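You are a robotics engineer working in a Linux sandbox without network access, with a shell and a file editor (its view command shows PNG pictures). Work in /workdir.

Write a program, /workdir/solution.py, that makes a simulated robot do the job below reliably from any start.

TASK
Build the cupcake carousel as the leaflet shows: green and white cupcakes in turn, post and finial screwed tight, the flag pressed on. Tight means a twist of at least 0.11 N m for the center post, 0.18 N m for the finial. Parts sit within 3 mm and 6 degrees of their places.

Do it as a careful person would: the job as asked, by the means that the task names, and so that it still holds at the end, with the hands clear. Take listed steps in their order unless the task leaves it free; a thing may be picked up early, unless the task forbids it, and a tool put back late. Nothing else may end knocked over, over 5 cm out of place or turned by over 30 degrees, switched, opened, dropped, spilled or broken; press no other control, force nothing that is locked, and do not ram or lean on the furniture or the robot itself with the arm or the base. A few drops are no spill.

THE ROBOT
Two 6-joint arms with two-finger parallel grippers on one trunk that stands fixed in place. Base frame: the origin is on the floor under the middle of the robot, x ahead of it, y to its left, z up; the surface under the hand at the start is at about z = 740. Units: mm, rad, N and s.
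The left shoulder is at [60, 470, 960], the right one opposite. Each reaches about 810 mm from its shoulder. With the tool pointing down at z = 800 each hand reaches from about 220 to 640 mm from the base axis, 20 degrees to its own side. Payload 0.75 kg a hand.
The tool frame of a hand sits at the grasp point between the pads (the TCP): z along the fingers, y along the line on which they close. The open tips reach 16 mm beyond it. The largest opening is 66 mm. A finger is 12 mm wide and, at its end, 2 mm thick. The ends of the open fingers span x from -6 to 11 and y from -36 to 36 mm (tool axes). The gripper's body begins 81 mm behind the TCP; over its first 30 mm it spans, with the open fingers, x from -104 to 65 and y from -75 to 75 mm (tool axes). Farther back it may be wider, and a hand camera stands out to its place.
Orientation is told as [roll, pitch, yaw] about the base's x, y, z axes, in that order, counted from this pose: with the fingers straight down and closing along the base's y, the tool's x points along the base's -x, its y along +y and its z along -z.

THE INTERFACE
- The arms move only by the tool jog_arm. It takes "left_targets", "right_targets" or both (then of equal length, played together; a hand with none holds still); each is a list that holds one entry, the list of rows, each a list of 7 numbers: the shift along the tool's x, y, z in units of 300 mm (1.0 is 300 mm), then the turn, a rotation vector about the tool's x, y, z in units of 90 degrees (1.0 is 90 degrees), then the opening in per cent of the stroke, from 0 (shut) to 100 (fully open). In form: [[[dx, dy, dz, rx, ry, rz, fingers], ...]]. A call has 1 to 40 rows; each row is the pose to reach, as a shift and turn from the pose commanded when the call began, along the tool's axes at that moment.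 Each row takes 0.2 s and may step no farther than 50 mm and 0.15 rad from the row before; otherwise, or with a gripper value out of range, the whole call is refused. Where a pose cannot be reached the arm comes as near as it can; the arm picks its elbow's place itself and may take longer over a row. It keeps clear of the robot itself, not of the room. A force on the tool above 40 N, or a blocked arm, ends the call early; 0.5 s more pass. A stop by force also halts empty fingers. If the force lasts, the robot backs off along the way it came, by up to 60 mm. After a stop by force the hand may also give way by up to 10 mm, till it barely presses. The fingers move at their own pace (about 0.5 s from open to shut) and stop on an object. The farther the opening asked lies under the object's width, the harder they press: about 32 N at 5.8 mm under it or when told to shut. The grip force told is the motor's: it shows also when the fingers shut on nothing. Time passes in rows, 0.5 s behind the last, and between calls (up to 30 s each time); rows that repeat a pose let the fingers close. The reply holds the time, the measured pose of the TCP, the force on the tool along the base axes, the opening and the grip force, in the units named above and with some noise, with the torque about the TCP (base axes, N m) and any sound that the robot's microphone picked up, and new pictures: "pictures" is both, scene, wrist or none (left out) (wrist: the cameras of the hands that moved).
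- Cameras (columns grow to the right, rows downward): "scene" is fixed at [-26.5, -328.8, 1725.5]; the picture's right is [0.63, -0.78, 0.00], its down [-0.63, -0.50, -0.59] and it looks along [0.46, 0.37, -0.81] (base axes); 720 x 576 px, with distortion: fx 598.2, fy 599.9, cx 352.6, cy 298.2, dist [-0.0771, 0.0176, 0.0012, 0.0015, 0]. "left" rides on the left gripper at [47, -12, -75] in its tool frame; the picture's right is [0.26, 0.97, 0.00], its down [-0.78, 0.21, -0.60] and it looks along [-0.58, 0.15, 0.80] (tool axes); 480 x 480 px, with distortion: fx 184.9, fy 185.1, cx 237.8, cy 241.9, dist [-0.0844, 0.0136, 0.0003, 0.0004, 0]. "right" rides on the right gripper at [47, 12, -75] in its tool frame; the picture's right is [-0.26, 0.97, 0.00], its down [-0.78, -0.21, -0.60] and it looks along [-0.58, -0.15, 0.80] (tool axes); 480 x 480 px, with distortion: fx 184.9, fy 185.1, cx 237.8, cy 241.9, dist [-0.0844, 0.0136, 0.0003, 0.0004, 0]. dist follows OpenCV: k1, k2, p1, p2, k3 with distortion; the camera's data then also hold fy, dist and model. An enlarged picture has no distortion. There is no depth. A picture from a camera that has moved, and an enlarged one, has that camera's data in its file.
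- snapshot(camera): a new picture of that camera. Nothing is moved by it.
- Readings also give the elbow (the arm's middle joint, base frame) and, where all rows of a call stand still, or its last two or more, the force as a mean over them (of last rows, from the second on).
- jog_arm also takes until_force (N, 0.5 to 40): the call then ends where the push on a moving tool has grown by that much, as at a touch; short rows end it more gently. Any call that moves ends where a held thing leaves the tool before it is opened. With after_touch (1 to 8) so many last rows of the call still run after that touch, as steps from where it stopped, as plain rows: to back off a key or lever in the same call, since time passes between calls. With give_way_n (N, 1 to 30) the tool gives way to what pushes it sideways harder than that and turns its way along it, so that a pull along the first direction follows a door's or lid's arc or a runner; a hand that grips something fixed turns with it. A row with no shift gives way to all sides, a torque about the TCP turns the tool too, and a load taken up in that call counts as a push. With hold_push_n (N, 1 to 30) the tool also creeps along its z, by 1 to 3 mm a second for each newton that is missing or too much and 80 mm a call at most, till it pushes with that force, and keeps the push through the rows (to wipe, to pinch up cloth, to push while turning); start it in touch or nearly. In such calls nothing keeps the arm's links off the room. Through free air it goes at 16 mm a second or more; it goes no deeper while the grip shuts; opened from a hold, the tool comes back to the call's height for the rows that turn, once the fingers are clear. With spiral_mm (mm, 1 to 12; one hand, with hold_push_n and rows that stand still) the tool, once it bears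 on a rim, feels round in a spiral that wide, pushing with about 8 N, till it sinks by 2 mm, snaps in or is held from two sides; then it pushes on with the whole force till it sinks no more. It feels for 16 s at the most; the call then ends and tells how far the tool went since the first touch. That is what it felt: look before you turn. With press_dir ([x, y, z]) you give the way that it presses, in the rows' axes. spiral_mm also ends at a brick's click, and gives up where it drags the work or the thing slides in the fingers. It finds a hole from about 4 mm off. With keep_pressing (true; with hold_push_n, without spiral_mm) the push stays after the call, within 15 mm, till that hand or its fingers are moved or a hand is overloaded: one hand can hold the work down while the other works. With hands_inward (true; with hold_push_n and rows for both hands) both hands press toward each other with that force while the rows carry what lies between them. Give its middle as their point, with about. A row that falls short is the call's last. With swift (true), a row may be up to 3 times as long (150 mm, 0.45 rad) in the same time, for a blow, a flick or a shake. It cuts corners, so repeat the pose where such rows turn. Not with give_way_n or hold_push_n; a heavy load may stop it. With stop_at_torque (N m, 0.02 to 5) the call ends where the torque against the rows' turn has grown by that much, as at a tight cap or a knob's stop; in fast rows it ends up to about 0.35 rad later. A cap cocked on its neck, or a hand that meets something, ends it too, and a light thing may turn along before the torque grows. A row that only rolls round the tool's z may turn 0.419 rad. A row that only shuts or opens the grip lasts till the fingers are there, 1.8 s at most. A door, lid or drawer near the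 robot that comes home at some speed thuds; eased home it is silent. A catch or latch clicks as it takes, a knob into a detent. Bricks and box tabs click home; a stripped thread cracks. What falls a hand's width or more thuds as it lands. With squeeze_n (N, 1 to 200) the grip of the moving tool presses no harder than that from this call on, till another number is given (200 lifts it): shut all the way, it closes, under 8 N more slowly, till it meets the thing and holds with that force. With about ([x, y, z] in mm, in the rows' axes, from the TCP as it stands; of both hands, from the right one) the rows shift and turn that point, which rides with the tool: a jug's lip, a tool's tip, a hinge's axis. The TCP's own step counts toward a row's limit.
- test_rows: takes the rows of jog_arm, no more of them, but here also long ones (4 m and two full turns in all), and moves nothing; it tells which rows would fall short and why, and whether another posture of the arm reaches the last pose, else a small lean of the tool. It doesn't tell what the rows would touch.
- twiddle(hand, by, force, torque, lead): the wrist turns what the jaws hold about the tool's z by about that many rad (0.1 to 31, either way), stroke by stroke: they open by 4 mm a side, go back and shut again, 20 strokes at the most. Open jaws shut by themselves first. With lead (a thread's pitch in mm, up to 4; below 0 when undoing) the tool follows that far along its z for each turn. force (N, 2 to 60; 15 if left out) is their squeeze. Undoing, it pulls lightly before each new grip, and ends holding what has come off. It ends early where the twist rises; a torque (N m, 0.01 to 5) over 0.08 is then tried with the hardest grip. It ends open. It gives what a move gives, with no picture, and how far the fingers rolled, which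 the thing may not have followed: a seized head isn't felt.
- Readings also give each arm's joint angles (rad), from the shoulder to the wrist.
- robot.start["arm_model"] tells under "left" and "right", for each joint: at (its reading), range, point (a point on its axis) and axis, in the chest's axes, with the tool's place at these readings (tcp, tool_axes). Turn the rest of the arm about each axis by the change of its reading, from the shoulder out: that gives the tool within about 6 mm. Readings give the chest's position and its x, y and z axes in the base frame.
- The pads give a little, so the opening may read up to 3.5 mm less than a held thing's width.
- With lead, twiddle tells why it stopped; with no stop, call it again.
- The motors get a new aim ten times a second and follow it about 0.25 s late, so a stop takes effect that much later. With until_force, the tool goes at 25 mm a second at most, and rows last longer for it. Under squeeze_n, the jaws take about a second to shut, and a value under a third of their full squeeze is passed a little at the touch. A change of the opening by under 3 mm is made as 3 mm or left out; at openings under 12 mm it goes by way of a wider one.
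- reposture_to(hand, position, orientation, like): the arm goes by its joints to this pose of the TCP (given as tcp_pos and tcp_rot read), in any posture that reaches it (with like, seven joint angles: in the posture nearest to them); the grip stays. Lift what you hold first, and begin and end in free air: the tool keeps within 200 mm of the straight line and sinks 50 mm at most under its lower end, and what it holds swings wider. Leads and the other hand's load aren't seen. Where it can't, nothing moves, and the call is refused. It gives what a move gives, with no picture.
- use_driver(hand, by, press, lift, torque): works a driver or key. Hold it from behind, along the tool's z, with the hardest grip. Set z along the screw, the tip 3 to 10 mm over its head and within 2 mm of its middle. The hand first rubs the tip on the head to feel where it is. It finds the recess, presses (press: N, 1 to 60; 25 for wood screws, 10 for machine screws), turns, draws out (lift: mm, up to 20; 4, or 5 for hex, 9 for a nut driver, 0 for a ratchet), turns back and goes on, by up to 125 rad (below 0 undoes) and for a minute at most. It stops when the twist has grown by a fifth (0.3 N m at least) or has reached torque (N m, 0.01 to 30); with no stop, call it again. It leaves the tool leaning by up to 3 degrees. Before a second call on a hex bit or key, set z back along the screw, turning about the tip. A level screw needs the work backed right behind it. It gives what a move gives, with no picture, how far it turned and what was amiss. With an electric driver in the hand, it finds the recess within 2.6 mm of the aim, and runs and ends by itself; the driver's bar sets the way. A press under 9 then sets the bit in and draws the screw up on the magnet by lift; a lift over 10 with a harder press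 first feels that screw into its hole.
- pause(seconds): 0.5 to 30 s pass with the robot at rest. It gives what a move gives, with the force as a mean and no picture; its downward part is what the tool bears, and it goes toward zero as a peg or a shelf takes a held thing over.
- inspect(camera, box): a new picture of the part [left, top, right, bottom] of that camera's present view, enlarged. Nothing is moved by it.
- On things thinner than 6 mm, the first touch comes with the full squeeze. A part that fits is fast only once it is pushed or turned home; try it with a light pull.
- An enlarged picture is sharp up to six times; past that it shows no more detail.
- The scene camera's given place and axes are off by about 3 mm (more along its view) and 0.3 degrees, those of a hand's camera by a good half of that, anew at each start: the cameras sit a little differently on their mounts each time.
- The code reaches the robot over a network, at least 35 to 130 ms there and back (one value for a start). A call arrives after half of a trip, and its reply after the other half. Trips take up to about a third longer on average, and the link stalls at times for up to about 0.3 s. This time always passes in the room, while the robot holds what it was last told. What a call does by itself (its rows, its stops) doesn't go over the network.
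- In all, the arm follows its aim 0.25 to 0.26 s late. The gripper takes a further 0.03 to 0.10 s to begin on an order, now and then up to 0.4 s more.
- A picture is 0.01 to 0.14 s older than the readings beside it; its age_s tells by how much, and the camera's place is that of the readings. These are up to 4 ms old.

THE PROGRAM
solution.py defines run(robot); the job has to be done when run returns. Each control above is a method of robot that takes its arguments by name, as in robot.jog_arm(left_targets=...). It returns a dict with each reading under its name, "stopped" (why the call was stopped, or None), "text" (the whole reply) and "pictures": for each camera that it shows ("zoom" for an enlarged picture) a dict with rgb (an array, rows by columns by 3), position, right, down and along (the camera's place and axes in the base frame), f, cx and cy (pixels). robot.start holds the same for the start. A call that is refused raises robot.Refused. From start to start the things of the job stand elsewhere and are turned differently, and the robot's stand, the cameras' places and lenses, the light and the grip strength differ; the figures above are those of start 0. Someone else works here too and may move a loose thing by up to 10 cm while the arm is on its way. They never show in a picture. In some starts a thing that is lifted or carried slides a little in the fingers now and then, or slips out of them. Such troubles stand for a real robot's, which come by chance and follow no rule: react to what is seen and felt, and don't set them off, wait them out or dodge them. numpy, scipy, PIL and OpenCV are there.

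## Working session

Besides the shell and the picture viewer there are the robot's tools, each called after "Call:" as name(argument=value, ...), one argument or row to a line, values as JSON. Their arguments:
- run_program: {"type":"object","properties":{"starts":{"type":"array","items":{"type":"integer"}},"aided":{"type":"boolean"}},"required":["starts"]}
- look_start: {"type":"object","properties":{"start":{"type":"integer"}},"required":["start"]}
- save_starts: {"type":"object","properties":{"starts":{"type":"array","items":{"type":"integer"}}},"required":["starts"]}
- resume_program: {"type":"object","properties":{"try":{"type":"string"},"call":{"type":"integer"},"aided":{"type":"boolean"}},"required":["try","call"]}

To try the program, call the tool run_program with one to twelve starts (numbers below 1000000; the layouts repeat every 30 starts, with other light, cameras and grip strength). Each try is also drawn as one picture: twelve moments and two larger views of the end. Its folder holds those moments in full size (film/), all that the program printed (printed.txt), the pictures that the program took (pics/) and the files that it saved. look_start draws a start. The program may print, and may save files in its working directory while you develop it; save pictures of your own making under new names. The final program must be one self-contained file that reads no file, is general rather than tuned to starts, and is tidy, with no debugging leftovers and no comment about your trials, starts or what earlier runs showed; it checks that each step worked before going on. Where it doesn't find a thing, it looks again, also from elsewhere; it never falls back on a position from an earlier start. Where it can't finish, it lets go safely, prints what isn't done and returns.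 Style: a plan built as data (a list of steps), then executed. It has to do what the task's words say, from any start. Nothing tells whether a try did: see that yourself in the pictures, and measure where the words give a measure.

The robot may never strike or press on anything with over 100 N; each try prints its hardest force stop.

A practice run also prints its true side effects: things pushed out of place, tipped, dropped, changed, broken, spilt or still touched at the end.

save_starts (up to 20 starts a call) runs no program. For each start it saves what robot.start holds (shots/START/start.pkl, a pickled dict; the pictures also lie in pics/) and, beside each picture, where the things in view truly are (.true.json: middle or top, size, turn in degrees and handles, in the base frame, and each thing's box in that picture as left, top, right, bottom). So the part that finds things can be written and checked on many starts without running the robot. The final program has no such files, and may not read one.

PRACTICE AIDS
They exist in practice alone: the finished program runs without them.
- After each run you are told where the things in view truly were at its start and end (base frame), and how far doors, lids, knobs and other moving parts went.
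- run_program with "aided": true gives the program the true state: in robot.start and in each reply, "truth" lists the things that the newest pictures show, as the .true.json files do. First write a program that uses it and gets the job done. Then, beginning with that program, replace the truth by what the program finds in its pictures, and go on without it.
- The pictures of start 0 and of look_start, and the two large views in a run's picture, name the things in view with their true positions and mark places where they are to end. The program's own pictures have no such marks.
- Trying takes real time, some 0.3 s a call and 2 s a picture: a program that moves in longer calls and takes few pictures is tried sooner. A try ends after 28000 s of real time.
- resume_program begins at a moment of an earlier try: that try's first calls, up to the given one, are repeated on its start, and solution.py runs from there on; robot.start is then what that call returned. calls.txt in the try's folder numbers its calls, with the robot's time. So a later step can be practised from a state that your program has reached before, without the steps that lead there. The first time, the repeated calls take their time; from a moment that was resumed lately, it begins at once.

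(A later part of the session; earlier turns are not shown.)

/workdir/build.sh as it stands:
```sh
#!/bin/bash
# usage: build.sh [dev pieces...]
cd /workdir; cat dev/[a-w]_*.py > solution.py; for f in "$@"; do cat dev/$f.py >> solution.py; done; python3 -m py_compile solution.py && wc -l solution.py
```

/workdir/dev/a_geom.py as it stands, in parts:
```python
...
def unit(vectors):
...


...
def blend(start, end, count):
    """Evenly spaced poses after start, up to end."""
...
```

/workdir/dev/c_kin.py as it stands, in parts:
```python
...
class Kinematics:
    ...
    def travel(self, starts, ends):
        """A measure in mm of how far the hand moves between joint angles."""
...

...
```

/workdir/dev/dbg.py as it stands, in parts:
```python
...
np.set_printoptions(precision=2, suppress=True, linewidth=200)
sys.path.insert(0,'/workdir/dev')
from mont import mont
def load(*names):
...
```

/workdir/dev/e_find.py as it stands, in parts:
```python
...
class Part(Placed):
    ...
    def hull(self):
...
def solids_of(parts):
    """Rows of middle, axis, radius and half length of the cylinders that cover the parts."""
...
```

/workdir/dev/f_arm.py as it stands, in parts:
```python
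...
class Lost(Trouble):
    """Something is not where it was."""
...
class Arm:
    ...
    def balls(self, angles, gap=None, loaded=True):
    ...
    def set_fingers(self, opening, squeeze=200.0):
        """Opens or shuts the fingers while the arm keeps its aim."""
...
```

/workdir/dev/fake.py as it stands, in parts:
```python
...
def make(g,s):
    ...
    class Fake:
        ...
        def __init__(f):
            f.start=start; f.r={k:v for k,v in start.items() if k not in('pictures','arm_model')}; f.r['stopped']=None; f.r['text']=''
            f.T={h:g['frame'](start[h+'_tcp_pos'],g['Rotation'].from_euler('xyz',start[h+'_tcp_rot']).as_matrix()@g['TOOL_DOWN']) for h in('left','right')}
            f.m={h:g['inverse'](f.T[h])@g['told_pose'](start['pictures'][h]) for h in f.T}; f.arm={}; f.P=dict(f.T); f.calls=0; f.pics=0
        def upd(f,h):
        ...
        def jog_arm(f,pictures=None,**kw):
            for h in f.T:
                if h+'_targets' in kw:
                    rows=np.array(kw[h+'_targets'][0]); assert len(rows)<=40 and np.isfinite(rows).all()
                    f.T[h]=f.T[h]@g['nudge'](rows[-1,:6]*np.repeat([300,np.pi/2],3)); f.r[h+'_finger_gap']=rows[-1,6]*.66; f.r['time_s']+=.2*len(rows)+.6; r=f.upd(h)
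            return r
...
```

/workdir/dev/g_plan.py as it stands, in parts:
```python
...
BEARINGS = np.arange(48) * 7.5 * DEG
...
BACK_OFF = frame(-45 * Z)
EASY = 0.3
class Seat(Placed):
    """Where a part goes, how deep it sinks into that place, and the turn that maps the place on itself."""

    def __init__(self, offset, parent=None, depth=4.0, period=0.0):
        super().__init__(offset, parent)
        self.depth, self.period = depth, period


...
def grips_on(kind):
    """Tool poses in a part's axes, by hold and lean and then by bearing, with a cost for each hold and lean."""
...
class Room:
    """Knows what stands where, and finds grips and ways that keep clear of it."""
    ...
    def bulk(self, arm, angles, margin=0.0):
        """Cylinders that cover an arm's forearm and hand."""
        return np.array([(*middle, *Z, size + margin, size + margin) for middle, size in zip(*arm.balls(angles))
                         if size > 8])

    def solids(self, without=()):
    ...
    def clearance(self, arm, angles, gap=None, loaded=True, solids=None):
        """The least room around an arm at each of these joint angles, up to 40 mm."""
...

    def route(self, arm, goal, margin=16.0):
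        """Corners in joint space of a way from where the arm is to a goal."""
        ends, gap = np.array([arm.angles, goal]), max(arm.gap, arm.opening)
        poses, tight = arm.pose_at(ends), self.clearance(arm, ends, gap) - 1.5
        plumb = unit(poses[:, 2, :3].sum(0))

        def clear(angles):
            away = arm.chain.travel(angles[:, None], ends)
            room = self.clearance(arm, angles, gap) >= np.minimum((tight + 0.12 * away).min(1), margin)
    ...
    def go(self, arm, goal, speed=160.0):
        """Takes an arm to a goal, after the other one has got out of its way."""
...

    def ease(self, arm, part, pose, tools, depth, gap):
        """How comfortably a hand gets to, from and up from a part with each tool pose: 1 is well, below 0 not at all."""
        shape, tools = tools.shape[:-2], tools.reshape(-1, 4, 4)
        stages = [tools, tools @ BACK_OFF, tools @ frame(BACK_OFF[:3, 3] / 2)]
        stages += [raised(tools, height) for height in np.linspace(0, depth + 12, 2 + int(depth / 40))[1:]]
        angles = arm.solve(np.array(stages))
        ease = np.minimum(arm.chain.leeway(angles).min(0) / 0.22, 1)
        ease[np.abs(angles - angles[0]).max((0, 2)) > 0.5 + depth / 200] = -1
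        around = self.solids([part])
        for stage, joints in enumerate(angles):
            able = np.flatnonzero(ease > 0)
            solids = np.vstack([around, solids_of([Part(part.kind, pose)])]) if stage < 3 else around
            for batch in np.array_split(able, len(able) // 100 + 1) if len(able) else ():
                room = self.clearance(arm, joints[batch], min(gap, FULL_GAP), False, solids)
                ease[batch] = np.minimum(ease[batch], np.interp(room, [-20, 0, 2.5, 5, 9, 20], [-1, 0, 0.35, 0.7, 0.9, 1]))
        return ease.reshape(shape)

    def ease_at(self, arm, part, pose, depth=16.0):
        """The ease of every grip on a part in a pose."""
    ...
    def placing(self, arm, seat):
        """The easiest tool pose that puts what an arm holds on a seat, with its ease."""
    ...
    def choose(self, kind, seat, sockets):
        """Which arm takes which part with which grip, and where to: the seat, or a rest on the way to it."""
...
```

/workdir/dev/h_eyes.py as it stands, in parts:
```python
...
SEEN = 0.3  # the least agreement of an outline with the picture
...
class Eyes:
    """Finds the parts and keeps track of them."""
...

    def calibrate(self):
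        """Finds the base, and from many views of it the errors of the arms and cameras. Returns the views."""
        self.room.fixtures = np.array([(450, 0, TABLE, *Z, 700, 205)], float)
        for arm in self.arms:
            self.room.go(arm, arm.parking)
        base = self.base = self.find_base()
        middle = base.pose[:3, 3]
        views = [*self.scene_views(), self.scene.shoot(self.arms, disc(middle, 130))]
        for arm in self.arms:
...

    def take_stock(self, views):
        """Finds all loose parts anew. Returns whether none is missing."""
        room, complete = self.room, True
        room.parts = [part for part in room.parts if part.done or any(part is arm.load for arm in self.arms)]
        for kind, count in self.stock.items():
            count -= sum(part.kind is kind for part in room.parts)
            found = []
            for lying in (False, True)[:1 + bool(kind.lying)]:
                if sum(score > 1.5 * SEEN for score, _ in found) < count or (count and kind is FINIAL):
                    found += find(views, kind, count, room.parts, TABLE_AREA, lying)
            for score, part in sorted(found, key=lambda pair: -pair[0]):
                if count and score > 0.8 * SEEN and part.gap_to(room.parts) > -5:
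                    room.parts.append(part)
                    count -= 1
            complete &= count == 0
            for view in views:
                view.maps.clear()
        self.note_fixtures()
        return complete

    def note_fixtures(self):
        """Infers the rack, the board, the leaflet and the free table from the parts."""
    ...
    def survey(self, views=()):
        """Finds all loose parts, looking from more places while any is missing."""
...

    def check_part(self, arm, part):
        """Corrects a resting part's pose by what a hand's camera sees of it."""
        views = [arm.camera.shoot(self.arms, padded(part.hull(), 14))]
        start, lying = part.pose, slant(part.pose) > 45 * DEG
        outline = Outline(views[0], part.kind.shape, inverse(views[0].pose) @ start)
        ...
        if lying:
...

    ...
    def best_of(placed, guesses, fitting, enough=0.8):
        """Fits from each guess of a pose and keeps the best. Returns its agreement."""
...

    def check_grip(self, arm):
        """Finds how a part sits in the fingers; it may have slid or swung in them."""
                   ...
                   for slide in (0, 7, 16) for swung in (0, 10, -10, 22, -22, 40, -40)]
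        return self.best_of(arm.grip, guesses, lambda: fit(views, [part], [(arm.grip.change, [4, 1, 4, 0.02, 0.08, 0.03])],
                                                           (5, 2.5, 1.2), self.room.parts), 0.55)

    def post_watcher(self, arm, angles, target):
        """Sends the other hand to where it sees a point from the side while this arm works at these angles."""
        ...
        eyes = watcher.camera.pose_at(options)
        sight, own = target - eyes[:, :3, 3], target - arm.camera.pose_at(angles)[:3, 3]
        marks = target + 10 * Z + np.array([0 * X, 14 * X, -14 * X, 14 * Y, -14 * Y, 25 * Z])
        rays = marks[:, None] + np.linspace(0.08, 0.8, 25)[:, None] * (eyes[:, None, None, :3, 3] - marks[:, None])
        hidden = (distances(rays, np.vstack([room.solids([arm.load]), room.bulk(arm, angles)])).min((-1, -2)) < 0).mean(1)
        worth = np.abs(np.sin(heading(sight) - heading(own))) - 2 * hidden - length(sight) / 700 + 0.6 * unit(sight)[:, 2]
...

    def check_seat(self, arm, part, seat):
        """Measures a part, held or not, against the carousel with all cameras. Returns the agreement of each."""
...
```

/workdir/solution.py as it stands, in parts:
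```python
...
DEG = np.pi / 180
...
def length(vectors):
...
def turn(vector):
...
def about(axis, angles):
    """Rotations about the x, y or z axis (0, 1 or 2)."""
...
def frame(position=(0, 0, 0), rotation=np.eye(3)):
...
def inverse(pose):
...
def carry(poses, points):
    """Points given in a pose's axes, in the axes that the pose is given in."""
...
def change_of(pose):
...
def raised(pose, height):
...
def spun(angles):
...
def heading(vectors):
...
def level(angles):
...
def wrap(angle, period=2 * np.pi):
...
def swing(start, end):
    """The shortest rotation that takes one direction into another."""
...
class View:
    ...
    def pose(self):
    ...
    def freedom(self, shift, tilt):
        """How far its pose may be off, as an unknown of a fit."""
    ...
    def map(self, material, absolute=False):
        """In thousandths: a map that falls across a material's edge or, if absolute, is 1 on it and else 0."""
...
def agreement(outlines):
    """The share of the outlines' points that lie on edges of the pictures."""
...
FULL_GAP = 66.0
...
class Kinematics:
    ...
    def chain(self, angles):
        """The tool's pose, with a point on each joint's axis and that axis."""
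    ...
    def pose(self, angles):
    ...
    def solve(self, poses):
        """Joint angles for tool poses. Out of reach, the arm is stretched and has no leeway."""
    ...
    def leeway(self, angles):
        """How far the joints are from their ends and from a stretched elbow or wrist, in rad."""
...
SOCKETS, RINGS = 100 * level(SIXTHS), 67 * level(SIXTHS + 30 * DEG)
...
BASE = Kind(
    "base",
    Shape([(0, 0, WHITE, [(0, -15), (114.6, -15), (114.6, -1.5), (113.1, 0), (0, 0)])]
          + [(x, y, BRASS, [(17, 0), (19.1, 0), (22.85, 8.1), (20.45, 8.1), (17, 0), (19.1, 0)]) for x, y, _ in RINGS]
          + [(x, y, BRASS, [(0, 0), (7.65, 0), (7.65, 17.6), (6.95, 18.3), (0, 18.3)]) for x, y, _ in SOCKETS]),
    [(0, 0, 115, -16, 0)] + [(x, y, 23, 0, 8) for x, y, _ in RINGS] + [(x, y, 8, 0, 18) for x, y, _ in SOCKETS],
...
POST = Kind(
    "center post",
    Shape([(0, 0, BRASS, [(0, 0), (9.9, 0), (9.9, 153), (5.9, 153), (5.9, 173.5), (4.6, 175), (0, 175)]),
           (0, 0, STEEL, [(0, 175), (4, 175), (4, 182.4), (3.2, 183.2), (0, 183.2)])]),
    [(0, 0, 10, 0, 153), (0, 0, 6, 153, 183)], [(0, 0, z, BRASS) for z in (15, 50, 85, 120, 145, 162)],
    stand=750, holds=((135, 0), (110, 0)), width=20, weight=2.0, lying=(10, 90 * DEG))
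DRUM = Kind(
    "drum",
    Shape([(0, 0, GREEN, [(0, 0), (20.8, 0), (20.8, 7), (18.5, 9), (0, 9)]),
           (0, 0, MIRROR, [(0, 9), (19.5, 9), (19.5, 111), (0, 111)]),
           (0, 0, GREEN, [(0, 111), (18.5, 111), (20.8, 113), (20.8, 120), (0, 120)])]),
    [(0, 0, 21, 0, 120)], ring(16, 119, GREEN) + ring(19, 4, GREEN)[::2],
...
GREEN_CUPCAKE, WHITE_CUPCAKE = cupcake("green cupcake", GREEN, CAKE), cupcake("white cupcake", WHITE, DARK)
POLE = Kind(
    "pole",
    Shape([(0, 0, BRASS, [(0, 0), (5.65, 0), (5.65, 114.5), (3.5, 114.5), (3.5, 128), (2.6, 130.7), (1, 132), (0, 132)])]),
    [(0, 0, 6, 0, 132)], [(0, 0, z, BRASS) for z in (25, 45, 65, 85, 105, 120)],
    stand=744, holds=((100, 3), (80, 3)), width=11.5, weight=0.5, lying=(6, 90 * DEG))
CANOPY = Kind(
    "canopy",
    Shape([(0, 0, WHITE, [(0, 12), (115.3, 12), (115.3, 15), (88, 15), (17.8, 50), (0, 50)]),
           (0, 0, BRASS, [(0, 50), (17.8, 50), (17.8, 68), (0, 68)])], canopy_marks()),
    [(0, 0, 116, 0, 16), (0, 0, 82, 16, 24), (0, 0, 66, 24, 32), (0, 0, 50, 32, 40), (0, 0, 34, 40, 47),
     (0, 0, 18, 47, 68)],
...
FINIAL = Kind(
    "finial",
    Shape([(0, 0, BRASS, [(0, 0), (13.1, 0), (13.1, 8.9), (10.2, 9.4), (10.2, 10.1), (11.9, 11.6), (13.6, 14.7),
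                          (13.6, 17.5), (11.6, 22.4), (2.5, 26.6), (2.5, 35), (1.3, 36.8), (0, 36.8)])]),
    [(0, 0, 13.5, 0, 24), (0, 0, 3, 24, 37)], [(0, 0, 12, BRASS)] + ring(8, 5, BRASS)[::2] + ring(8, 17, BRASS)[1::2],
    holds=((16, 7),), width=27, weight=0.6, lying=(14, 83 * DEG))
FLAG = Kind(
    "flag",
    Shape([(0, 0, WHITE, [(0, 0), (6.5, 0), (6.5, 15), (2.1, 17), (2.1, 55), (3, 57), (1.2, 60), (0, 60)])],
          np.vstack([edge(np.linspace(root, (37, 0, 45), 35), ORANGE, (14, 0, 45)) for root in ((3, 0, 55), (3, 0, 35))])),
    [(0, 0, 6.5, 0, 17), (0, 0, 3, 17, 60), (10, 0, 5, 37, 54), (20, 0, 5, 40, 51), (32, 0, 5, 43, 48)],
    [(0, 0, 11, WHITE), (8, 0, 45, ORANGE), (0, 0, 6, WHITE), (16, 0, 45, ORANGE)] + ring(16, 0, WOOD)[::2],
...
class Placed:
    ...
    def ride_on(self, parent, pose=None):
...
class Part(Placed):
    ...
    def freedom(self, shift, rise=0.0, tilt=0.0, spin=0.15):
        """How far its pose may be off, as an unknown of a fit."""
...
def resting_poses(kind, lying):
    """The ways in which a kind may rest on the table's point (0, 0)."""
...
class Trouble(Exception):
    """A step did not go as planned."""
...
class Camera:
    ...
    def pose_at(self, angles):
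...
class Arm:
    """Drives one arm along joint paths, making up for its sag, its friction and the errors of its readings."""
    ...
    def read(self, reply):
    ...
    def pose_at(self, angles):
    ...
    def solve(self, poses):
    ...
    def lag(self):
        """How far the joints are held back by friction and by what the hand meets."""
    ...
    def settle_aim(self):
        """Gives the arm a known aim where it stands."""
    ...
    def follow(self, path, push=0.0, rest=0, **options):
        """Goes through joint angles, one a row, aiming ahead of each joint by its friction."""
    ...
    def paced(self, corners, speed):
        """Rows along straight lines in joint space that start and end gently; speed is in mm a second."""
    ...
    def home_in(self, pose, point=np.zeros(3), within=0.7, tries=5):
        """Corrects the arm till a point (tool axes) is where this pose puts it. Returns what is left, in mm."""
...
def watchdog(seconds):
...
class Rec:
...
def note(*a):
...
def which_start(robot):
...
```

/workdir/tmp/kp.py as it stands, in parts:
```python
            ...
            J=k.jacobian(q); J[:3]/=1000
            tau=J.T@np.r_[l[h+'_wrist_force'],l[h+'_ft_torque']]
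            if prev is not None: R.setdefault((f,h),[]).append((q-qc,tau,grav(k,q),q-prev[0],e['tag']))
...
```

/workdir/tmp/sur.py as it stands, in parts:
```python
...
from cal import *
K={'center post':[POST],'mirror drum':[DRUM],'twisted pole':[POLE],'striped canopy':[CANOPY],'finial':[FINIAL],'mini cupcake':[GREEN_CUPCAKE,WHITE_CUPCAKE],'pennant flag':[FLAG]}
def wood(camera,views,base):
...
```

```bash
cd /workdir; python3 - <<'E'
p='dev/h_eyes.py'; s=open(p).read()
s=s.replace('''        return self.best_of(arm.grip, guesses, lambda: fit(views, [part], [(arm.grip.change, [4, 1, 4, 0.02, 0.08, 0.03])],
                                                           (5, 2.5, 1.2), self.room.parts), 0.55)
''','''        unknowns = [(arm.grip.change, [4, 1, 4, 0.02, 0.08, 0.03]), part.freedom(0, spin=0.05)]
        return self.best_of(arm.grip, guesses, lambda: fit(views, [part], unknowns, (5, 2.5, 1.2), self.room.parts), 0.55)
''')
open(p,'w').write(s)
p='dev/g_plan.py'; s=open(p).read()
s=s.replace('''    """Where a part goes, how deep it sinks into that place, and the turn that maps the place on itself."""

    def __init__(self, offset, parent=None, depth=4.0, period=0.0):
        super().__init__(offset, parent)
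        self.depth, self.period = depth, period
''','''    """Where a part goes, the heights over it at which it may catch, and the turn that maps the place on itself."""

    def __init__(self, offset, parent=None, lips=(4.0,), period=0.0):
        super().__init__(offset, parent)
        self.lips, self.depth, self.period = lips, lips[0], period
''')
open(p,'w').write(s)
E
cat > dev/i_hands.py <<'E'


# ---------------------------------------------------------------- handling

def offset_from(seat, part):
    """How far a part's foot is beside and over its seat."""
    offset = part.pose[:3, 3] - seat.pose[:3, 3]
    return length(offset[:2]), offset[2]


class Hands:
    """Takes parts, puts them down and screws them on."""

    def __init__(self, room, eyes):
        self.room, self.eyes = room, eyes

    def approach(self, arm, part, grip):
        """Brings the open fingers round a part, looking at it on the way."""
        room, kind = self.room, part.kind
        arm.opening = min(kind.width + 2 * kind.play, FULL_GAP)
        before = part.pose @ grip @ BACK_OFF
        rises = np.array([1, 0.6, 0.3, 0]) * np.clip(part.hull()[:, 2].max() + 30 - before[2, 3], 10, 70)
        angles = arm.solve(raised(before, rises))
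        able = (arm.chain.leeway(angles) > 0.03) & (room.clearance(arm, angles, arm.opening, solids=room.solids()) > 8)
        room.go(arm, angles[np.argmax(able | (rises == 0))])
        for back in (BACK_OFF, np.eye(4)):
            if self.eyes.check_part(arm, part) < SEEN:
                raise Lost(f"the {kind.name} is not where it was")
            if room.ease(arm, part, part.pose, part.pose @ grip, 16, arm.opening) < -0.1:
                raise Trouble(f"the {kind.name} needs another grip")
            if back is BACK_OFF:
                room.go(arm, arm.solve(part.pose @ grip @ back), 80)
        arm.line_to(part.pose @ grip, speed=45)
        arm.home_in(part.pose @ grip, within=1.6, tries=3)

    def shut_on(self, arm, part, squeeze):
        """Shuts the fingers, which centre the part between them."""
        arm.set_fingers(0, squeeze)
        if abs(arm.gap + 1.5 - part.kind.width) > 5:
            arm.set_fingers(part.kind.width + 2 * part.kind.play)
            arm.line_to(arm.pose @ BACK_OFF)
            raise Lost(f"the fingers missed the {part.kind.name}")
        local = inverse(arm.pose) @ part.pose
        middle = local[:3, 3] - local[:3, 2] * (local[:3, 3] @ local[:3, 2])
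        centred = frame(middle * [1, 0, 1], swing(local[:3, 2], local[:3, 2] * [1, 0, 1])) @ frame(-middle) @ local
        arm.grip.ride_on(arm, arm.pose)
        part.ride_on(arm.grip, arm.pose @ centred)
        arm.load, part.done = part, False

    def take(self, arm, part, grip):
        self.approach(arm, part, grip)
        self.shut_on(arm, part, part.kind.squeeze)
        arm.line_to(raised(arm.pose, 30.0), speed=35)
        self.check_hold(arm)

    def check_hold(self, arm):
        part = arm.load
        if arm.gap < part.kind.width / 2 or self.eyes.check_grip(arm) < SEEN and arm.gap < part.kind.width - 8:
            arm.load = None
            self.room.parts.remove(part)
            raise Lost(f"the {part.kind.name} slipped out of the fingers")

    @staticmethod
    def aligned(arm, seat):
        """The tool pose that puts the held part on a seat with the least turn."""
        spin = heading((inverse(seat.pose) @ arm.load.pose)[:3, 0])
        spin -= wrap(spin, seat.period) if seat.period else 0
        return seat.pose @ spun(spin) @ inverse(arm.load.pose) @ arm.pose

    def look_at_seat(self, arm, seat):
        for again in (True, False):
            held, guides = self.eyes.check_seat(arm, arm.load, seat)
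            if guides < SEEN:
                raise Lost("the base is not where it was")
            if held > 1.4 * SEEN or not again:
                return
            self.check_hold(arm)

    def hover(self, arm, seat):
        """Carries the held part over a seat."""
        for _ in range(3):
            ease, tool = self.room.placing(arm, seat)
            if ease <= -0.1:
                raise Trouble(f"the {arm.load.kind.name} can't be put there as it is held")
            angles = arm.solve(raised(tool, seat.depth + 12))
            if seat.parent:
                self.eyes.post_watcher(arm, angles, carry(seat.pose, seat.depth * Z))
            self.room.go(arm, angles, 120)
            self.check_hold(arm)
            if seat.parent:
                self.look_at_seat(arm, seat)
            change = change_of(inverse(tool) @ self.aligned(arm, seat))
            if length(change[:3]) < 8 and length(change[3:]) < 0.12:
                return
        raise Trouble(f"the {arm.load.kind.name} keeps moving in the fingers")

    def lower(self, arm, seat, end=0.0):
        """Lowers the held part past each lip of its seat; where it catches, lifts it, looks and tries again."""
        part, aside = arm.load, np.zeros(3)
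        for lip in seat.lips:
            for attempt in range(9):
                tool = frame(aside) @ self.aligned(arm, seat)
                if offset_from(seat, part)[1] > lip + 1 or attempt:
                    arm.line_to(raised(tool, lip + 4), speed=40)
                    arm.home_in(raised(tool, lip + 4), (inverse(arm.pose) @ part.pose)[:3, 3])
                goal = max(lip - 7, end)
                arm.line_to(raised(tool, goal), speed=14)
                if offset_from(seat, part)[1] < (lip + goal) / 2 or not seat.parent:
                    break
                arm.line_to(raised(arm.pose, 5.0), speed=20)
                self.look_at_seat(arm, seat)
                aside = 0.3 * attempt * level(2.4 * attempt)
            else:
                arm.line_to(raised(arm.pose, seat.depth + 8 - lip), speed=30)
                raise Trouble(f"the {part.kind.name} does not go in")
        if goal > end:
            arm.line_to(raised(frame(aside) @ self.aligned(arm, seat), end), speed=35)

    def press(self, arm, force):
        """Pushes down with so many N where the hand stands, and eases off again."""
        angles = arm.solve(raised(arm.pose, -1.0))
        for push in (force, 0.0):
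            arm.follow([angles if push else arm.angles], push, rest=1)

    def let_go(self, arm, seat):
        """Opens the fingers and backs away from what they held."""
        part, before = arm.load, arm.pose
        spin = heading((inverse(seat.pose) @ part.pose)[:3, 0])
        part.ride_on(seat.parent, part.pose if seat.parent else seat.pose @ spun(spin * bool(part.kind.period)))
        arm.load = None
        arm.set_fingers(part.kind.width + 10)
        arm.line_to(before @ BACK_OFF, speed=45)

    def best_stroke(self, part):
        """The arm and the grips, in clockwise order, of the longest turn that can be given to a standing part."""
        grips, costs = grips_on(part.kind)
        strokes = []
        for arm in self.room.arms:
            ease, angles = self.room.ease_at(arm, part, part.pose, 0.0), arm.solve(part.pose @ grips)
            joined = (ease > 1.5 * EASY) & (np.abs(angles - np.roll(angles, 1, 1)).max(-1) < 0.3)
            joined &= np.roll(ease, 1, 1) > 1.5 * EASY
            for row, first in np.argwhere(joined & ~np.roll(joined, -1, 1)):
                columns = (first - np.arange(len(BEARINGS))) % len(BEARINGS)
                count = np.argmin(joined[row, columns])
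                strokes.append((min(count, 24) / 24 - 2 * costs[row, 0], arm, grips[row, columns[:count + 1]]))
        if not strokes:
            raise Trouble(f"no hand can turn the {part.kind.name}")
        return max(strokes, key=lambda stroke: stroke[0])[1:]
E
cat > dev/x_hook.py <<'E'

# ---- dev only: hooks
LAST={}
def _draw(outlines,h=300):
    v=outlines[0].view; im=(v.rgb[...,::-1]*(0.7+0.3*v.open[...,None])).astype(np.uint8).copy()
    for o in outlines:
        for p,m,w,s in zip(o.pixels,o.misses,o.weight,o.noise):
            cv2.circle(im,tuple(int(x) for x in p*16),16,(0,0,255) if w<0.3 else (255,0,0) if abs(m)<2*s else (0,255,255),-1,cv2.LINE_AA,4)
    return cv2.resize(im,(im.shape[1]*480//im.shape[0],480),interpolation=cv2.INTER_AREA)
_fit=fit
def fit(views,parts,*a,**k):
    O=_fit(views,parts,*a,**k)
    if len(views)<=3:
        sc=agreement(O[:,0])
        if sc>=LAST.get('best',-1) or len(parts)>1: LAST.update(best=sc,O=O)
    return O
def _fmt(x):
    if isinstance(x,Arm): return x.side
    if isinstance(x,Part): return x.kind.name
    if isinstance(x,Kind): return x.name
    if isinstance(x,Seat): return 'seat%s'%(x.pose[:3,3].round())
    if isinstance(x,np.ndarray) and x.shape==(4,4): return 'T%s lean%.0f'%(x[:3,3].round(1),np.arccos(-x[2,2])/DEG*np.sign(-x[2,0]))
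    if isinstance(x,tuple): return '('+' '.join(_fmt(y) for y in x)+')'
    if isinstance(x,(float,np.floating)): return '%.2f'%x
    if isinstance(x,list): return '[%d]'%len(x)
    return str(x)
def hook(cls,name,after=None,pic=False,quiet=False):
    f=getattr(cls,name)
    def g(self,*a,**k):
        if pic: LAST.clear()
        try: r=f(self,*a,**k)
        except Trouble as e: note(name,*[_fmt(x) for x in a],'RAISES',e); raise
        if not quiet: note(name,*[_fmt(x) for x in a],'->',_fmt(r),after(self,*a) if after else '')
        if pic and 'O' in LAST: cv2.imwrite('v%04d_%s.jpg'%(REC.n,name[6:]),np.hstack([_draw(o) for o in LAST['O']]),[cv2.IMWRITE_JPEG_QUALITY,85]); LAST.clear()
        return r
    setattr(cls,name,g)
def _rel(seat,part): 
    return 'off%s tilt%s'%((part.pose[:3,3]-seat.pose[:3,3]).round(1),(part.pose[:2,2]/DEG).round(1))
def _truth(part):
    m=carry(part.pose,part.kind.shape.middle); t=min(REC.truth or [dict(centre=[0,0,0],name='')],key=lambda t:length(m-t['centre']))
    return 'mid%s true %s%s'%(m.round(1),t['name'][-6:],(t['centre']-m).round())
def _grip(arm):
    c=change_of(inverse(arm.pose)@arm.grip.pose); return 'grip%s%s gap%.1f'%(c[:3].round(1),(c[3:]/DEG).round(1),arm.gap)
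SEAT=[None]
hook(Eyes,'check_part',lambda s,a,p:_truth(p),True)
hook(Eyes,'check_grip',lambda s,a:_grip(a),True)
hook(Eyes,'check_seat',lambda s,a,p,st:_rel(st,p)+' '+_grip(a)+' trim%s base%s '%((a.trim*[1,1,1,57,57,57]).round(1),s.base.pose[:2,3].round(1))+_truth(p),True)
hook(Eyes,'take_stock',lambda s,v:[(p.kind.name[:3],*p.pose[:2,3].round().astype(int).tolist()) for p in s.room.parts])
hook(Eyes,'calibrate',lambda s:s.base.pose[:3,3]); hook(Room,'choose'); hook(Room,'placing'); hook(Room,'route',quiet=True)
hook(Hands,'shut_on',lambda s,a,p,q:'gap %.1f force %.1f'%(a.gap,a.reply[a.side+'_finger_force'])); hook(Hands,'press',lambda s,a,f:_rel(SEAT[0],a.load))
hook(Hands,'let_go'); hook(Arm,'send',quiet=True); hook(Arm,'home_in')
_line=Arm.line_to
def line_to(self,*poses,**k):
    r=_line(self,*poses,**k)
    if self.load and SEAT[0] and length(self.load.pose[:2,3]-SEAT[0].pose[:2,3])<15:
        note('  line err',(self.pose[:3,3]-poses[-1][:3,3]).round(1),_rel(SEAT[0],self.load),'F',self.reply[self.side+'_wrist_force'],[l for l in self.reply['text'].split('\n') if 'sound' in l or 'hear' in l] or '')
    return r
Arm.line_to=line_to
_hover=Hands.hover
def hover(self,arm,seat): SEAT[0]=seat; return _hover(self,arm,seat)
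Hands.hover=hover
E
cat > dev/x6.py <<'E'

STOCK={CANOPY:1,DRUM:1,POST:1,POLE:6,GREEN_CUPCAKE:3,WHITE_CUPCAKE:3,FLAG:1,FINIAL:1}
def run(robot):
    watchdog(1500)
    st=which_start(robot); robot=Rec(robot); global ARMS
    arms=ARMS=[Arm(robot,s) for s in ('left','right')]; room=Room(arms); eyes=Eyes(robot,room,STOCK); hands=Hands(room,eyes)
    def bring(kind,seat,end=0.,push=3.):
        for attempt in range(4):
            try:
                arm=next((a for a in arms if a.load),None); stop=seat
                if arm is None:
                    arm,part,grip,stop=room.choose(kind,seat,[s for s in sockets if s is not seat]); hands.take(arm,part,grip)
                hands.hover(arm,stop); hands.lower(arm,stop,end if stop is seat else 0.); hands.press(arm,push)
                if stop is seat: return arm
                hands.let_go(arm,stop)
            except Lost as e: note('LOST',e); eyes.survey()
            except Trouble as e: note('TROUBLE',e)
        raise Trouble('gave up')
    def finish(arm,seat):
        part=arm.load; hands.let_go(arm,seat); eyes.check_seat(arm,part,seat); part.done=True; return part
    def screw(arm,seat,squeezes):
        part=arm.load; eyes.check_seat(arm,part,seat); hands.let_go(arm,seat); eyes.check_seat(arm,part,seat)
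        arm,grips=hands.best_stroke(part); note('stroke',arm.side,len(grips),_fmt(grips[0]))
        hands.approach(arm,part,grips[0]); z=part.pose[2,3]-seat.pose[2,3]; spin=heading((inverse(seat.pose)@part.pose)[:3,0])
        for k,sq in enumerate(squeezes):
            tools=raised(seat.pose@spun(spin),z)@grips
            arm.home_in(tools[0],within=1.2); arm.set_fingers(0,sq); p0=arm.pose; q=arm.solve(tools); o=[]
            for seg in np.array_split(q[1:],2):
                arm.follow(seg,3.); o.append('dp%s Mz%.2f lag%s'%((arm.pose[:3,3]-arm.pose_at(seg[-1])[:3,3]).round(1),arm.reply[arm.side+'_ft_torque'][2],(1000*arm.lag()).round()))
            note('turn',k,sq,'gap',arm.gap,arm.reply[arm.side+'_finger_force'],'dz %.1f'%(arm.pose[2,3]-p0[2,3]),*o,[l for l in arm.reply['text'].split('\n') if ':' not in l[:40] or 'sound' in l])
            arm.follow([arm.angles]); arm.set_fingers(part.kind.width+14); arm.follow(arm.paced(q[::-1],190))
            eyes.check_seat(arm,part,seat); z=part.pose[2,3]-seat.pose[2,3]; note('   base yaw %.2f'%(heading(eyes.base.pose[:3,0])/DEG))
        arm.line_to(arm.pose@BACK_OFF); part.done=True; return part
    try:
        for arm in arms: arm.settle_aim()
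        eyes.survey(eyes.calibrate()); base=eyes.base
        sockets=[Seat(frame(SOCKETS[i]+3*Z),base,(15.,)) for i in (0,1,5,2,4,3)]
        if st in (0,13,3,11):
            seat=Seat(frame(),base,(10.,)); post=screw(bring(POST,seat,3.),seat,{0:[10]*14,13:[10]*8+[16,16,24,24,200,200]}.get(st,[10]*8))
        if st in (0,13):
            seat=Seat(frame(),base,(183.,153.)); finish(bring(DRUM,seat),seat)
        if st in (3,11):
            seat=Seat(frame(175*Z),post,(8.,)); fin=screw(bring(FINIAL,seat,2.),seat,[10]*8)
            seat=Seat(frame(27*Z),fin,(10.,)); finish(bring(FLAG,seat,0.,12.),seat)
        if st in (1,18):
            for i in (0,5,1,4,2,3):
                seat=Seat(frame(RINGS[i]),base,(8.,)); finish(bring((GREEN_CUPCAKE,WHITE_CUPCAKE)[i%2],seat,0.,.1),seat)
        if st in (2,5):
            for seat in sockets: finish(bring(POLE,seat),seat)
            seat=Seat(frame(107*Z),base,(16.,),60*DEG); finish(bring(CANOPY,seat),seat)
    except BaseException: note(_tb.format_exc()); print('crash')
    note('end')
E
./build.sh x_watch x_log x_hook x6
cat > dev/mock.py <<'E'
# runs the planner and the motion code on a known layout, with looking switched off
import sys,os,json,glob,pickle,time; sys.path[:0]=['/workdir','/workdir/dev']
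import numpy as np
os.makedirs('/workdir/tmp/w%d'%os.getpid(),exist_ok=True); os.chdir('/workdir/tmp/w%d'%os.getpid())
import solution as S, fake
g=S.__dict__; globals().update({k:v for k,v in g.items() if not k.startswith('__')})
def layout(s):
    decks=pickle.load(open('/workdir/tmp/decks.pkl','rb')); T={}
    for k,p in ((0,(450,153)),(11,(444,100)),(19,(495,0)),(10,(495,160))): decks[k]=frame([*p,756],about(2,30*DEG))
    for c in('scene','left','right'):
        for t in json.load(open(f'/workdir/shots/{s}/pics/000_{c}.true.json'))['things']: T[t['name'],tuple(t['centre'])]=t
    K={'center post':POST,'mirror drum':DRUM,'twisted pole':POLE,'striped canopy':CANOPY,'finial':FINIAL,'mini cupcake':GREEN_CUPCAKE}; parts=[]; n=0
    for t in T.values():
        k=K.get(t['name'])
        if k is None: continue
        if k is GREEN_CUPCAKE: n+=1; k=(GREEN_CUPCAKE,WHITE_CUPCAKE)[n%2]
        P=frame([*t['centre'][:2],k.stand],about(2,t['yaw']*DEG))
        if k is FINIAL: P=frame([*t['centre'][:2],t['centre'][2]-754],about(2,t['yaw']*DEG))@resting_poses(k,True)[9]
        parts.append(Part(k,P))
        if k is POST: parts.append(Part(FLAG,P@frame([140,0,0],about(2,np.pi/2))))
    return decks[s],parts
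def patch(s):
    deck,parts=layout(s); E=S.Eyes
    def calibrate(e):
        for a in e.arms: e.room.go(a,a.parking)
        b=e.base=Part(BASE,deck); far=heading(deck[:3,3]-e.arms[0].chain.shoulder)-heading(deck[:3,0]); b.ride_on(None,deck@spun(far-wrap(far,BASE.period))); b.done=True
        e.room.parts=[b]+parts; e.note_fixtures(); return []
    E.calibrate=calibrate; E.survey=lambda e,v=():None; E.check_part=lambda e,a,p:.9; E.check_grip=lambda e,a:.9; E.check_seat=lambda e,a,p,st:(.9,.9)
    if not hasattr(S.Hands,'_so'):
        S.Hands._so=S.Hands.shut_on
        def shut(h,arm,part,sq): R.width[arm.side]=part.kind.width-1.5; return S.Hands._so(h,arm,part,sq)
        S.Hands.shut_on=shut
for s in map(int,sys.argv[1:]):
    patch(s); R=fake.make(g,s); t0=time.time(); S.note('START',s); S.run(R); print(s,'cpu %.0f sim %.0f calls %d'%(time.time()-t0,R.r['time_s'],R.calls),os.getcwd(),flush=True)
E
sed -i "s/f.r\[h+'_finger_gap'\]=rows\[-1,6\]\*.66/f.r[h+'_finger_gap']=rows[-1,6]*.66 or f.width[h]/; s/f.calls=0; f.pics=0/f.calls=0; f.pics=0; f.width={}/" dev/fake.py
(timeout 500 python3 dev/mock.py 0 1 2 3 > tmp/o1 2>&1 & timeout 500 python3 dev/mock.py 13 18 5 11 > tmp/o2 2>&1; wait); cat tmp/o1 tmp/o2; cat tmp/w[0-9]*/note.txt | grep "START\|choose\|RAISES\|Error\|stroke" | cut -c1-210
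```

```text
1649 solution.py
crash
0 cpu 2 sim 48 calls 25 /workdir/tmp/w3167
crash
1 cpu 17 sim 184 calls 102 /workdir/tmp/w3167
2 cpu 11 sim 236 calls 149 /workdir/tmp/w3167
3 cpu 7 sim 513 calls 245 /workdir/tmp/w3167
crash
13 cpu 2 sim 61 calls 29 /workdir/tmp/w3166
crash
18 cpu 16 sim 273 calls 159 /workdir/tmp/w3166
crash
5 cpu 17 sim 230 calls 137 /workdir/tmp/w3166
crash
11 cpu 3 sim 40 calls 24 /workdir/tmp/w3166
[0 0s r0 c0] START 13
[4 9s r1 c1] choose center post seat[452.  49. 756.] [6] -> (right center post T[  0.   0. 135.] lean22 seat[452.  49. 756.]) 
[21 41s r2 c2] stroke left 24 T[  0.   0. 135.] lean12
KeyError: 'left'
[30 61s r2 c2] START 18
[4 7s r4 c4] choose green cupcake seat[617. -52. 756.] [6] -> (left green cupcake T[-0.6  0.  27.9] lean12 seat[420.  80. 740.]) 
[24 37s r5 c5] choose green cupcake seat[617. -52. 756.] [6] -> (right green cupcake T[-0.9 -7.  33.1] lean-45 seat[617. -52. 756.]) 
[46 81s r7 c7] choose white cupcake seat[ 584. -110.  756.] [6] -> (right white cupcake T[ 1.1  0.1 27.8] lean22 seat[ 584. -110.  756.]) 
[67 117s r8 c8] choose white cupcake seat[584.   6. 756.] [6] -> (left white cupcake T[ 4.2 -5.5 33.2] lean44 seat[584.   6. 756.]) 
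[88 151s r10 c10] choose green cupcake seat[ 517. -110.  756.] [6] -> (left green cupcake T[-0.  -0.6 27.9] lean12 seat[400.  80. 740.]) 
[108 181s r11 c11] choose green cupcake seat[ 517. -110.  756.] [6] -> (right green cupcake T[-1.9 -3.2 35.3] lean22 seat[ 517. -110.  756.]) 
[130 224s r12 c12] choose green cupcake seat[517.   6. 756.] [6] -> (left green cupcake T[-3.7  0.  35.3] lean22 seat[517.   6. 756.]) 
[151 259s r13 c13] choose white cupcake seat[483. -52. 756.] [6] -> (left white cupcake T[ 1.4 -1.8 26.9] lean51 seat[483. -52. 756.]) 
[159 273s r14 c14] route left [ 1.    0.92  1.22 -1.13  0.41  1.42] RAISES the left arm has no free way
[159 273s r15 c15] route left [ 1.    0.92  1.22 -1.13  0.41  1.42] RAISES the left arm has no free way
[159 273s r16 c17] route left [ 1.    0.92  1.22 -1.13  0.41  1.42] RAISES the left arm has no free way
[159 273s r18 c18] route left [ 1.    0.92  1.22 -1.13  0.41  1.42] RAISES the left arm has no free way
[159 273s r18 c18] START 5
[4 8s r19 c19] choose pole seat[578.  55. 759.] [5] -> (left pole T[ -1.4  -0.4 102.6] lean30 seat[578.  55. 759.]) 
[25 45s r21 c21] choose pole seat[578. 155. 759.] [5] -> (left pole T[  0.6  -0.  102.9] lean12 seat[578. 155. 759.]) 
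[45 78s r23 c23] choose pole seat[491.   5. 759.] [5] -> (left pole T[ -1.1   0.  102.8] lean22 seat[491.   5. 759.]) 
[65 108s r24 c24] choose pole seat[491. 205. 759.] [5] -> (left pole T[ -0.6  -0.2 102.9] lean12 seat[491. 205. 759.]) 
[86 143s r26 c26] choose pole seat[405.  55. 759.] [5] -> (left pole T[ -0.6   0.  102.9] lean12 seat[405.  55. 759.]) 
[107 173s r27 c27] choose pole seat[404. 155. 759.] [5] -> (left pole T[  0.1  -0.6 102.9] lean12 seat[404. 155. 759.]) 
[128 208s r27 c28] choose canopy seat[491. 105. 863.] [6] -> (right canopy T[ 7.3  0.  64.4] lean-65 seat[491. 105. 863.]) 
[137 230s r29 c30] route right [ 1.06  0.82  1.01 -1.15  0.53 -1.8 ] RAISES the right arm has no free way
[137 230s r31 c31] route right [ 1.06  0.82  1.01 -1.15  0.53 -1.8 ] RAISES the right arm has no free way
[137 230s r33 c33] route right [ 1.06  0.82  1.01 -1.15  0.53 -1.8 ] RAISES the right arm has no free way
[137 230s r35 c35] route right [ 1.06  0.82  1.01 -1.15  0.53 -1.8 ] RAISES the right arm has no free way
[137 230s r35 c35] START 11
[4 7s r36 c36] choose center post seat[444. 100. 756.] [6] -> (left center post T[  0.   0. 135.] lean22 seat[444. 100. 756.]) 
[24 40s r37 c37] stroke left 38 T[  0.   0. 135.] lean12
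[24 40s r37 c38] route left [ 0.83  0.93  0.51 -0.14  1.88  2.41] RAISES the left arm has no free way
[0 0s r0 c0] START 0
[4 7s r1 c2] choose center post seat[450. 153. 756.] [6] -> (left center post T[  0.   0. 135.] lean12 seat[450. 153. 756.]) 
[24 41s r2 c2] stroke left 44 T[  0.   0. 135.] lean12
[25 48s r2 c3] route left [ 0.72  0.77  0.83 -0.07  1.75  2.8 ] RAISES the left arm has no free way
[25 48s r2 c3] START 1
[4 9s r4 c4] choose green cupcake seat[557.   3. 756.] [6] -> (left green cupcake T[-0.3  2.3 26.9] lean51 seat[557.   3. 756.]) 
[25 46s r5 c5] choose white cupcake seat[524. -55. 756.] [6] -> (left white cupcake T[-0.  -6.9 33.2] lean44 seat[524. -55. 756.]) 
[41 81s r6 c7] choose white cupcake seat[524.  61. 756.] [6] -> (left white cupcake T[ 0.4 -0.5 27.9] lean12 seat[524.  61. 756.]) 
[60 112s r8 c8] choose green cupcake seat[457. -55. 756.] [6] -> (left green cupcake T[ 2.3 -0.  26.9] lean51 seat[457. -55. 756.]) 
[81 146s r9 c9] choose green cupcake seat[457.  61. 756.] [6] -> (left green cupcake T[ 0.  0. 28.] lean0 seat[457.  61. 756.]) 
[102 184s r12 c12] choose white cupcake seat[423.   3. 756.] [6] RAISES no hand can bring a white cupcake to its place
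[102 184s r14 c14] choose white cupcake seat[423.   3. 756.] [6] RAISES no hand can bring a white cupcake to its place
[102 184s r17 c17] choose white cupcake seat[423.   3. 756.] [6] RAISES no hand can bring a white cupcake to its place
[102 184s r19 c19] choose white cupcake seat[423.   3. 756.] [6] RAISES no hand can bring a white cupcake to its place
[102 184s r19 c19] START 2
[4 9s r21 c21] choose pole seat[529.  13. 759.] [5] -> (left pole T[ -1.   -0.4 102.8] lean22 seat[529.  13. 759.]) 
[25 46s r23 c23] choose pole seat[528. 113. 759.] [5] -> (left pole T[ -0.4  -0.4 102.9] lean12 seat[528. 113. 759.]) 
[45 74s r25 c25] choose pole seat[442. -37. 759.] [5] -> (left pole T[ -1.1   0.  102.8] lean22 seat[442. -37. 759.]) 
[65 104s r26 c27] choose pole seat[442. 163. 759.] [5] -> (left pole T[ -0.6  -0.2 102.9] lean12 seat[442. 163. 759.]) 
[86 139s r28 c28] choose pole seat[356.  13. 759.] [5] -> (left pole T[ -0.4  -0.4 102.9] lean12 seat[356.  13. 759.]) 
[107 169s r29 c30] choose pole seat[355. 113. 759.] [5] -> (left pole T[ -0.6  -0.2 102.9] lean12 seat[355. 113. 759.]) 
[127 195s r30 c30] choose canopy seat[442.  63. 863.] [6] -> (right canopy T[ 5.8 -4.4 64.4] lean-65 seat[442.  63. 863.]) 
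[149 236s r30 c31] START 3
[4 8s r31 c32] choose center post seat[447.  86. 756.] [6] -> (left center post T[  0.   0. 135.] lean22 seat[447.  86. 756.]) 
[24 43s r33 c33] stroke left 32 T[  0.   0. 135.] lean12
[117 260s r35 c35] choose finial seat[445.  87. 924.] [6] -> (right finial T[-6.7  0.  18.2] lean72 seat[445.  87. 924.]) 
[137 293s r35 c36] stroke left 26 T[-1.2  0.9 22.8] lean12
[224 476s r37 c37] choose flag seat[445.  86. 936.] [6] -> (right flag T[-1.6  6.1 17.4] lean-45 seat[445.  86. 936.]) 
```

```bash
cd /workdir; rm -rf tmp/w[0-9]*; python3 - <<'E'
p='dev/g_plan.py'; s=open(p).read()
a=s.index('    def route('); b=s.index('    def ease(')
s=s[:a]+'''    def route(self, arm, goal, margin, tipping):
        """Corners in joint space of a way to a goal that keeps a margin and tips a load by so much at most."""
        ends, gap = np.array([arm.angles, goal]), max(arm.gap, arm.opening)
        poses, tight = arm.pose_at(ends), self.clearance(arm, ends, gap) - 1.5
        plumb = unit(poses[:, 2, :3].sum(0))
        upright = np.cos(np.arccos(min(poses[0, 2, :3] @ plumb, 1)) + tipping) if arm.load else -1

        def clear(angles):
            away = arm.chain.travel(angles[:, None], ends)
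            room = self.clearance(arm, angles, gap) >= np.minimum((tight + 0.008 * margin * away).min(1), margin)
            return room & (arm.pose_at(angles)[:, 2, :3] @ plumb >= upright)

        @functools.lru_cache(None)
        def joined(first, second):
            line = np.linspace(nodes[first], nodes[second], int(spans[first, second] / 12) + 3)[1:-1]
            return first == second or all(clear(line[start::4]).all() for start in (2, 0, 1, 3) if start < len(line))

        anchors = np.vstack([poses, blend(*poses, 2)[:1]])
        inward = unit((arm.chain.shoulder - anchors[:, :3, 3]) * [1, 1, 0])
        nodes = np.vstack([arm.solve(frame(up * Z + back * inward) @ anchors)
                           for up in (0, 35, 80, 140, 220) for back in (0, 50, 120, 200)][1:]
                          + [arm.solve(poses @ frame(-back * Z)) for back in (40, 100)] + [arm.parking])
        nodes = np.vstack([nodes, nodes + np.random.default_rng(0).normal(0, 0.15, nodes.shape)])
        nodes = nodes[arm.chain.leeway(nodes) > 0.03]
        nodes = np.vstack([ends, nodes[clear(nodes)]])
        spans = arm.chain.travel(nodes[:, None], nodes)
        costs = spans[0][:, None] + spans + spans[1] + 20 * (spans > 0)
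        for index in np.argsort(costs, None):
            first, second = divmod(int(index), len(nodes))
            if joined.cache_info().currsize > 400:
                break
            if joined(0, first) and joined(second, 1) and joined(first, second):
                return nodes[[0, first, second, 1]]

    def go(self, arm, goal, speed=160.0, alone=False):
        """Takes an arm to a goal; if the other one is in the way, that is parked first."""
        other = self.other(arm)
        crowded = self.clearance(arm, goal, solids=self.bulk(other, other.angles, 18)) < 15
        for margin, tipping in ((16, 0.55), (16, 1.0), (9, 1.6)):
            if crowded and not alone and other.chain.travel(other.angles, other.parking) > 20:
                self.go(other, other.parking, alone=True)
            corners = self.route(arm, goal, margin, tipping)
            if corners is not None:
                arm.drift[:] = 0
                return arm.follow(arm.paced(corners, speed * margin / 16))
            crowded = True
        raise Trouble(f"the {arm.side} arm has no free way")

'''+s[b:]
s=s.replace('''        around = self.solids([part])
''','''        around, own = self.solids([part]), solids_of([Part(part.kind, pose)]) - np.repeat([0, 2], [6, 2])
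''')
s=s.replace("solids = np.vstack([around, solids_of([Part(part.kind, pose)])]) if stage < 3 else around","solids = np.vstack([around, own]) if stage < 3 else around")
s=s.replace('''        return np.array([(*middle, *Z, size + margin, size + margin) for middle, size in zip(*arm.balls(angles))
                         if size > 8])''','''        middles, sizes = arm.balls(np.atleast_2d(angles))
        return np.array([(*middle, *Z, size + margin, size + margin)
                         for row in middles for middle, size in zip(row, sizes) if size > 8])''')
open(p,'w').write(s)
p='dev/h_eyes.py'; s=open(p).read()
s=s.replace("target - arm.camera.pose_at(angles)[:3, 3]","target - arm.camera.pose_at(angles[0])[:3, 3]").replace("room.bulk(arm, angles)])","room.bulk(arm, angles[0])])")
open(p,'w').write(s)
p='dev/i_hands.py'; s=open(p).read()
s=s.replace("self.eyes.post_watcher(arm, angles, carry","self.eyes.post_watcher(arm, angles[None], carry")
a=s.index('    def best_stroke')
s=s[:a]+'''    def best_stroke(self, part):
        """The arm and the grips, in clockwise order, of the best turn that can be given to a standing part."""
        grips, costs = grips_on(part.kind)
        strokes = []
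        for arm in self.room.arms:
            ease, angles = self.room.ease_at(arm, part, part.pose, 0.0), arm.solve(part.pose @ grips)
            leeway = np.minimum(arm.chain.leeway(angles), 0.5)
            for row, first in np.argwhere(ease > EASY):
                columns = (first - np.arange(25)) % len(BEARINGS)
                smooth = np.abs(np.diff(angles[row, columns], axis=0)).max(1) < 0.3
                for count in range(4, 1 + np.argmin([*(smooth & (ease[row, columns[1:]] > EASY)), False]), 2):
                    used = row, columns[:count + 1]
                    worth = 0.5 * np.log(count) + ease[used].min() + leeway[used].min() - 2 * costs[row, 0]
                    strokes.append((worth, arm, grips[used]))
        if not strokes:
            raise Trouble(f"no hand can turn the {part.kind.name}")
        return max(strokes, key=lambda stroke: stroke[0])[1:]
'''
open(p,'w').write(s)
p='dev/x6.py'; s=open(p).read()
s=s.replace("        hands.approach(arm,part,grips[0]);","        eyes.post_watcher(arm,arm.solve(part.pose@grips[::-4]),seat.pose[:3,3]); hands.approach(arm,part,grips[0]);")
s=s.replace("arm.solve(part.pose@grips[::-4])","arm.solve(part.pose@grips[::4])")
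open(p,'w').write(s)
p='dev/x_hook.py'; s=open(p).read()
s=s.replace("hook(Room,'route',quiet=True)","hook(Room,'go',quiet=True)")
open(p,'w').write(s)
E
./build.sh x_watch x_log x_hook x6; (timeout 500 python3 dev/mock.py 0 1 2 3 > tmp/o1 2>&1 & timeout 500 python3 dev/mock.py 13 18 5 11 > tmp/o2 2>&1; wait); cat tmp/o1 tmp/o2; cat tmp/w[0-9]*/note.txt | grep "START\|choose [cfd][^u]\|RAISES\|Error\|stroke" | cut -c1-170 | uniq -f4; rm -rf tmp/w[0-9]*
```

```text
1658 solution.py
0 cpu 4 sim 392 calls 198 /workdir/tmp/w3215
crash
1 cpu 17 sim 171 calls 99 /workdir/tmp/w3215
2 cpu 12 sim 229 calls 148 /workdir/tmp/w3215
3 cpu 7 sim 460 calls 237 /workdir/tmp/w3215
crash
13 cpu 2 sim 60 calls 32 /workdir/tmp/w3214
18 cpu 12 sim 295 calls 170 /workdir/tmp/w3214
5 cpu 15 sim 262 calls 151 /workdir/tmp/w3214
11 cpu 5 sim 471 calls 240 /workdir/tmp/w3214
[0 0s r0 c0] START 13
[4 9s r1 c2] choose center post seat[452.  49. 756.] [6] -> (right center post T[  0.   0. 135.] lean22 seat[452.  49. 756.]) 
[21 41s r2 c2] stroke left 21 T[  0.   0. 135.] lean22
KeyError: 'left'
[33 60s r2 c2] START 18
[170 295s r14 c14] START 5
[128 206s r25 c25] choose canopy seat[491. 105. 863.] [6] -> (right canopy T[ 6.6  0.  65.6] lean-55 seat[491. 105. 863.]) 
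[151 262s r29 c29] START 11
[4 7s r30 c30] choose center post seat[444. 100. 756.] [6] -> (left center post T[  0.   0. 135.] lean22 seat[444. 100. 756.]) 
[24 40s r31 c31] stroke left 25 T[  0.   0. 135.] lean12
[111 221s r32 c32] choose finial seat[443. 101. 921.] [6] -> (right finial T[-5.4  0.  20.4] lean51 seat[443. 101. 921.]) 
[131 254s r32 c33] stroke left 25 T[-1.3  0.7 22.8] lean12
[219 434s r34 c34] choose flag seat[442. 100. 931.] [6] -> (right flag T[-0.8  6.3 17.4] lean-45 seat[442. 100. 931.]) 
[0 0s r0 c0] START 0
[4 7s r1 c2] choose center post seat[450. 153. 756.] [6] -> (left center post T[  0.   0. 135.] lean12 seat[450. 153. 756.]) 
[24 44s r2 c2] stroke left 25 T[  0.   0. 135.] lean12
[171 343s r4 c4] choose drum seat[450. 153. 756.] [6] -> (right drum T[  0.9  -7.2 113.4] lean65 seat[450. 153. 756.]) 
[198 392s r4 c5] START 1
[99 171s r14 c14] choose white cupcake seat[423.   3. 756.] [6] RAISES no hand can bring a white cupcake to its place
[99 171s r21 c22] START 2
[127 193s r33 c33] choose canopy seat[442.  63. 863.] [6] -> (right canopy T[-5.7 -3.3 65.6] lean-55 seat[442.  63. 863.]) 
[148 229s r34 c34] START 3
[4 8s r35 c35] choose center post seat[447.  86. 756.] [6] -> (left center post T[  0.   0. 135.] lean22 seat[447.  86. 756.]) 
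[24 43s r36 c36] stroke left 25 T[  0.   0. 135.] lean12
[111 224s r38 c38] choose finial seat[445.  87. 924.] [6] -> (right finial T[-6.7  0.  18.2] lean72 seat[445.  87. 924.]) 
[131 256s r39 c39] stroke left 23 T[-0.9  1.2 22.8] lean12
[219 427s r40 c40] choose flag seat[445.  87. 938.] [6] -> (right flag T[-0.8  6.3 17.4] lean-45 seat[445.  87. 938.]) 
```

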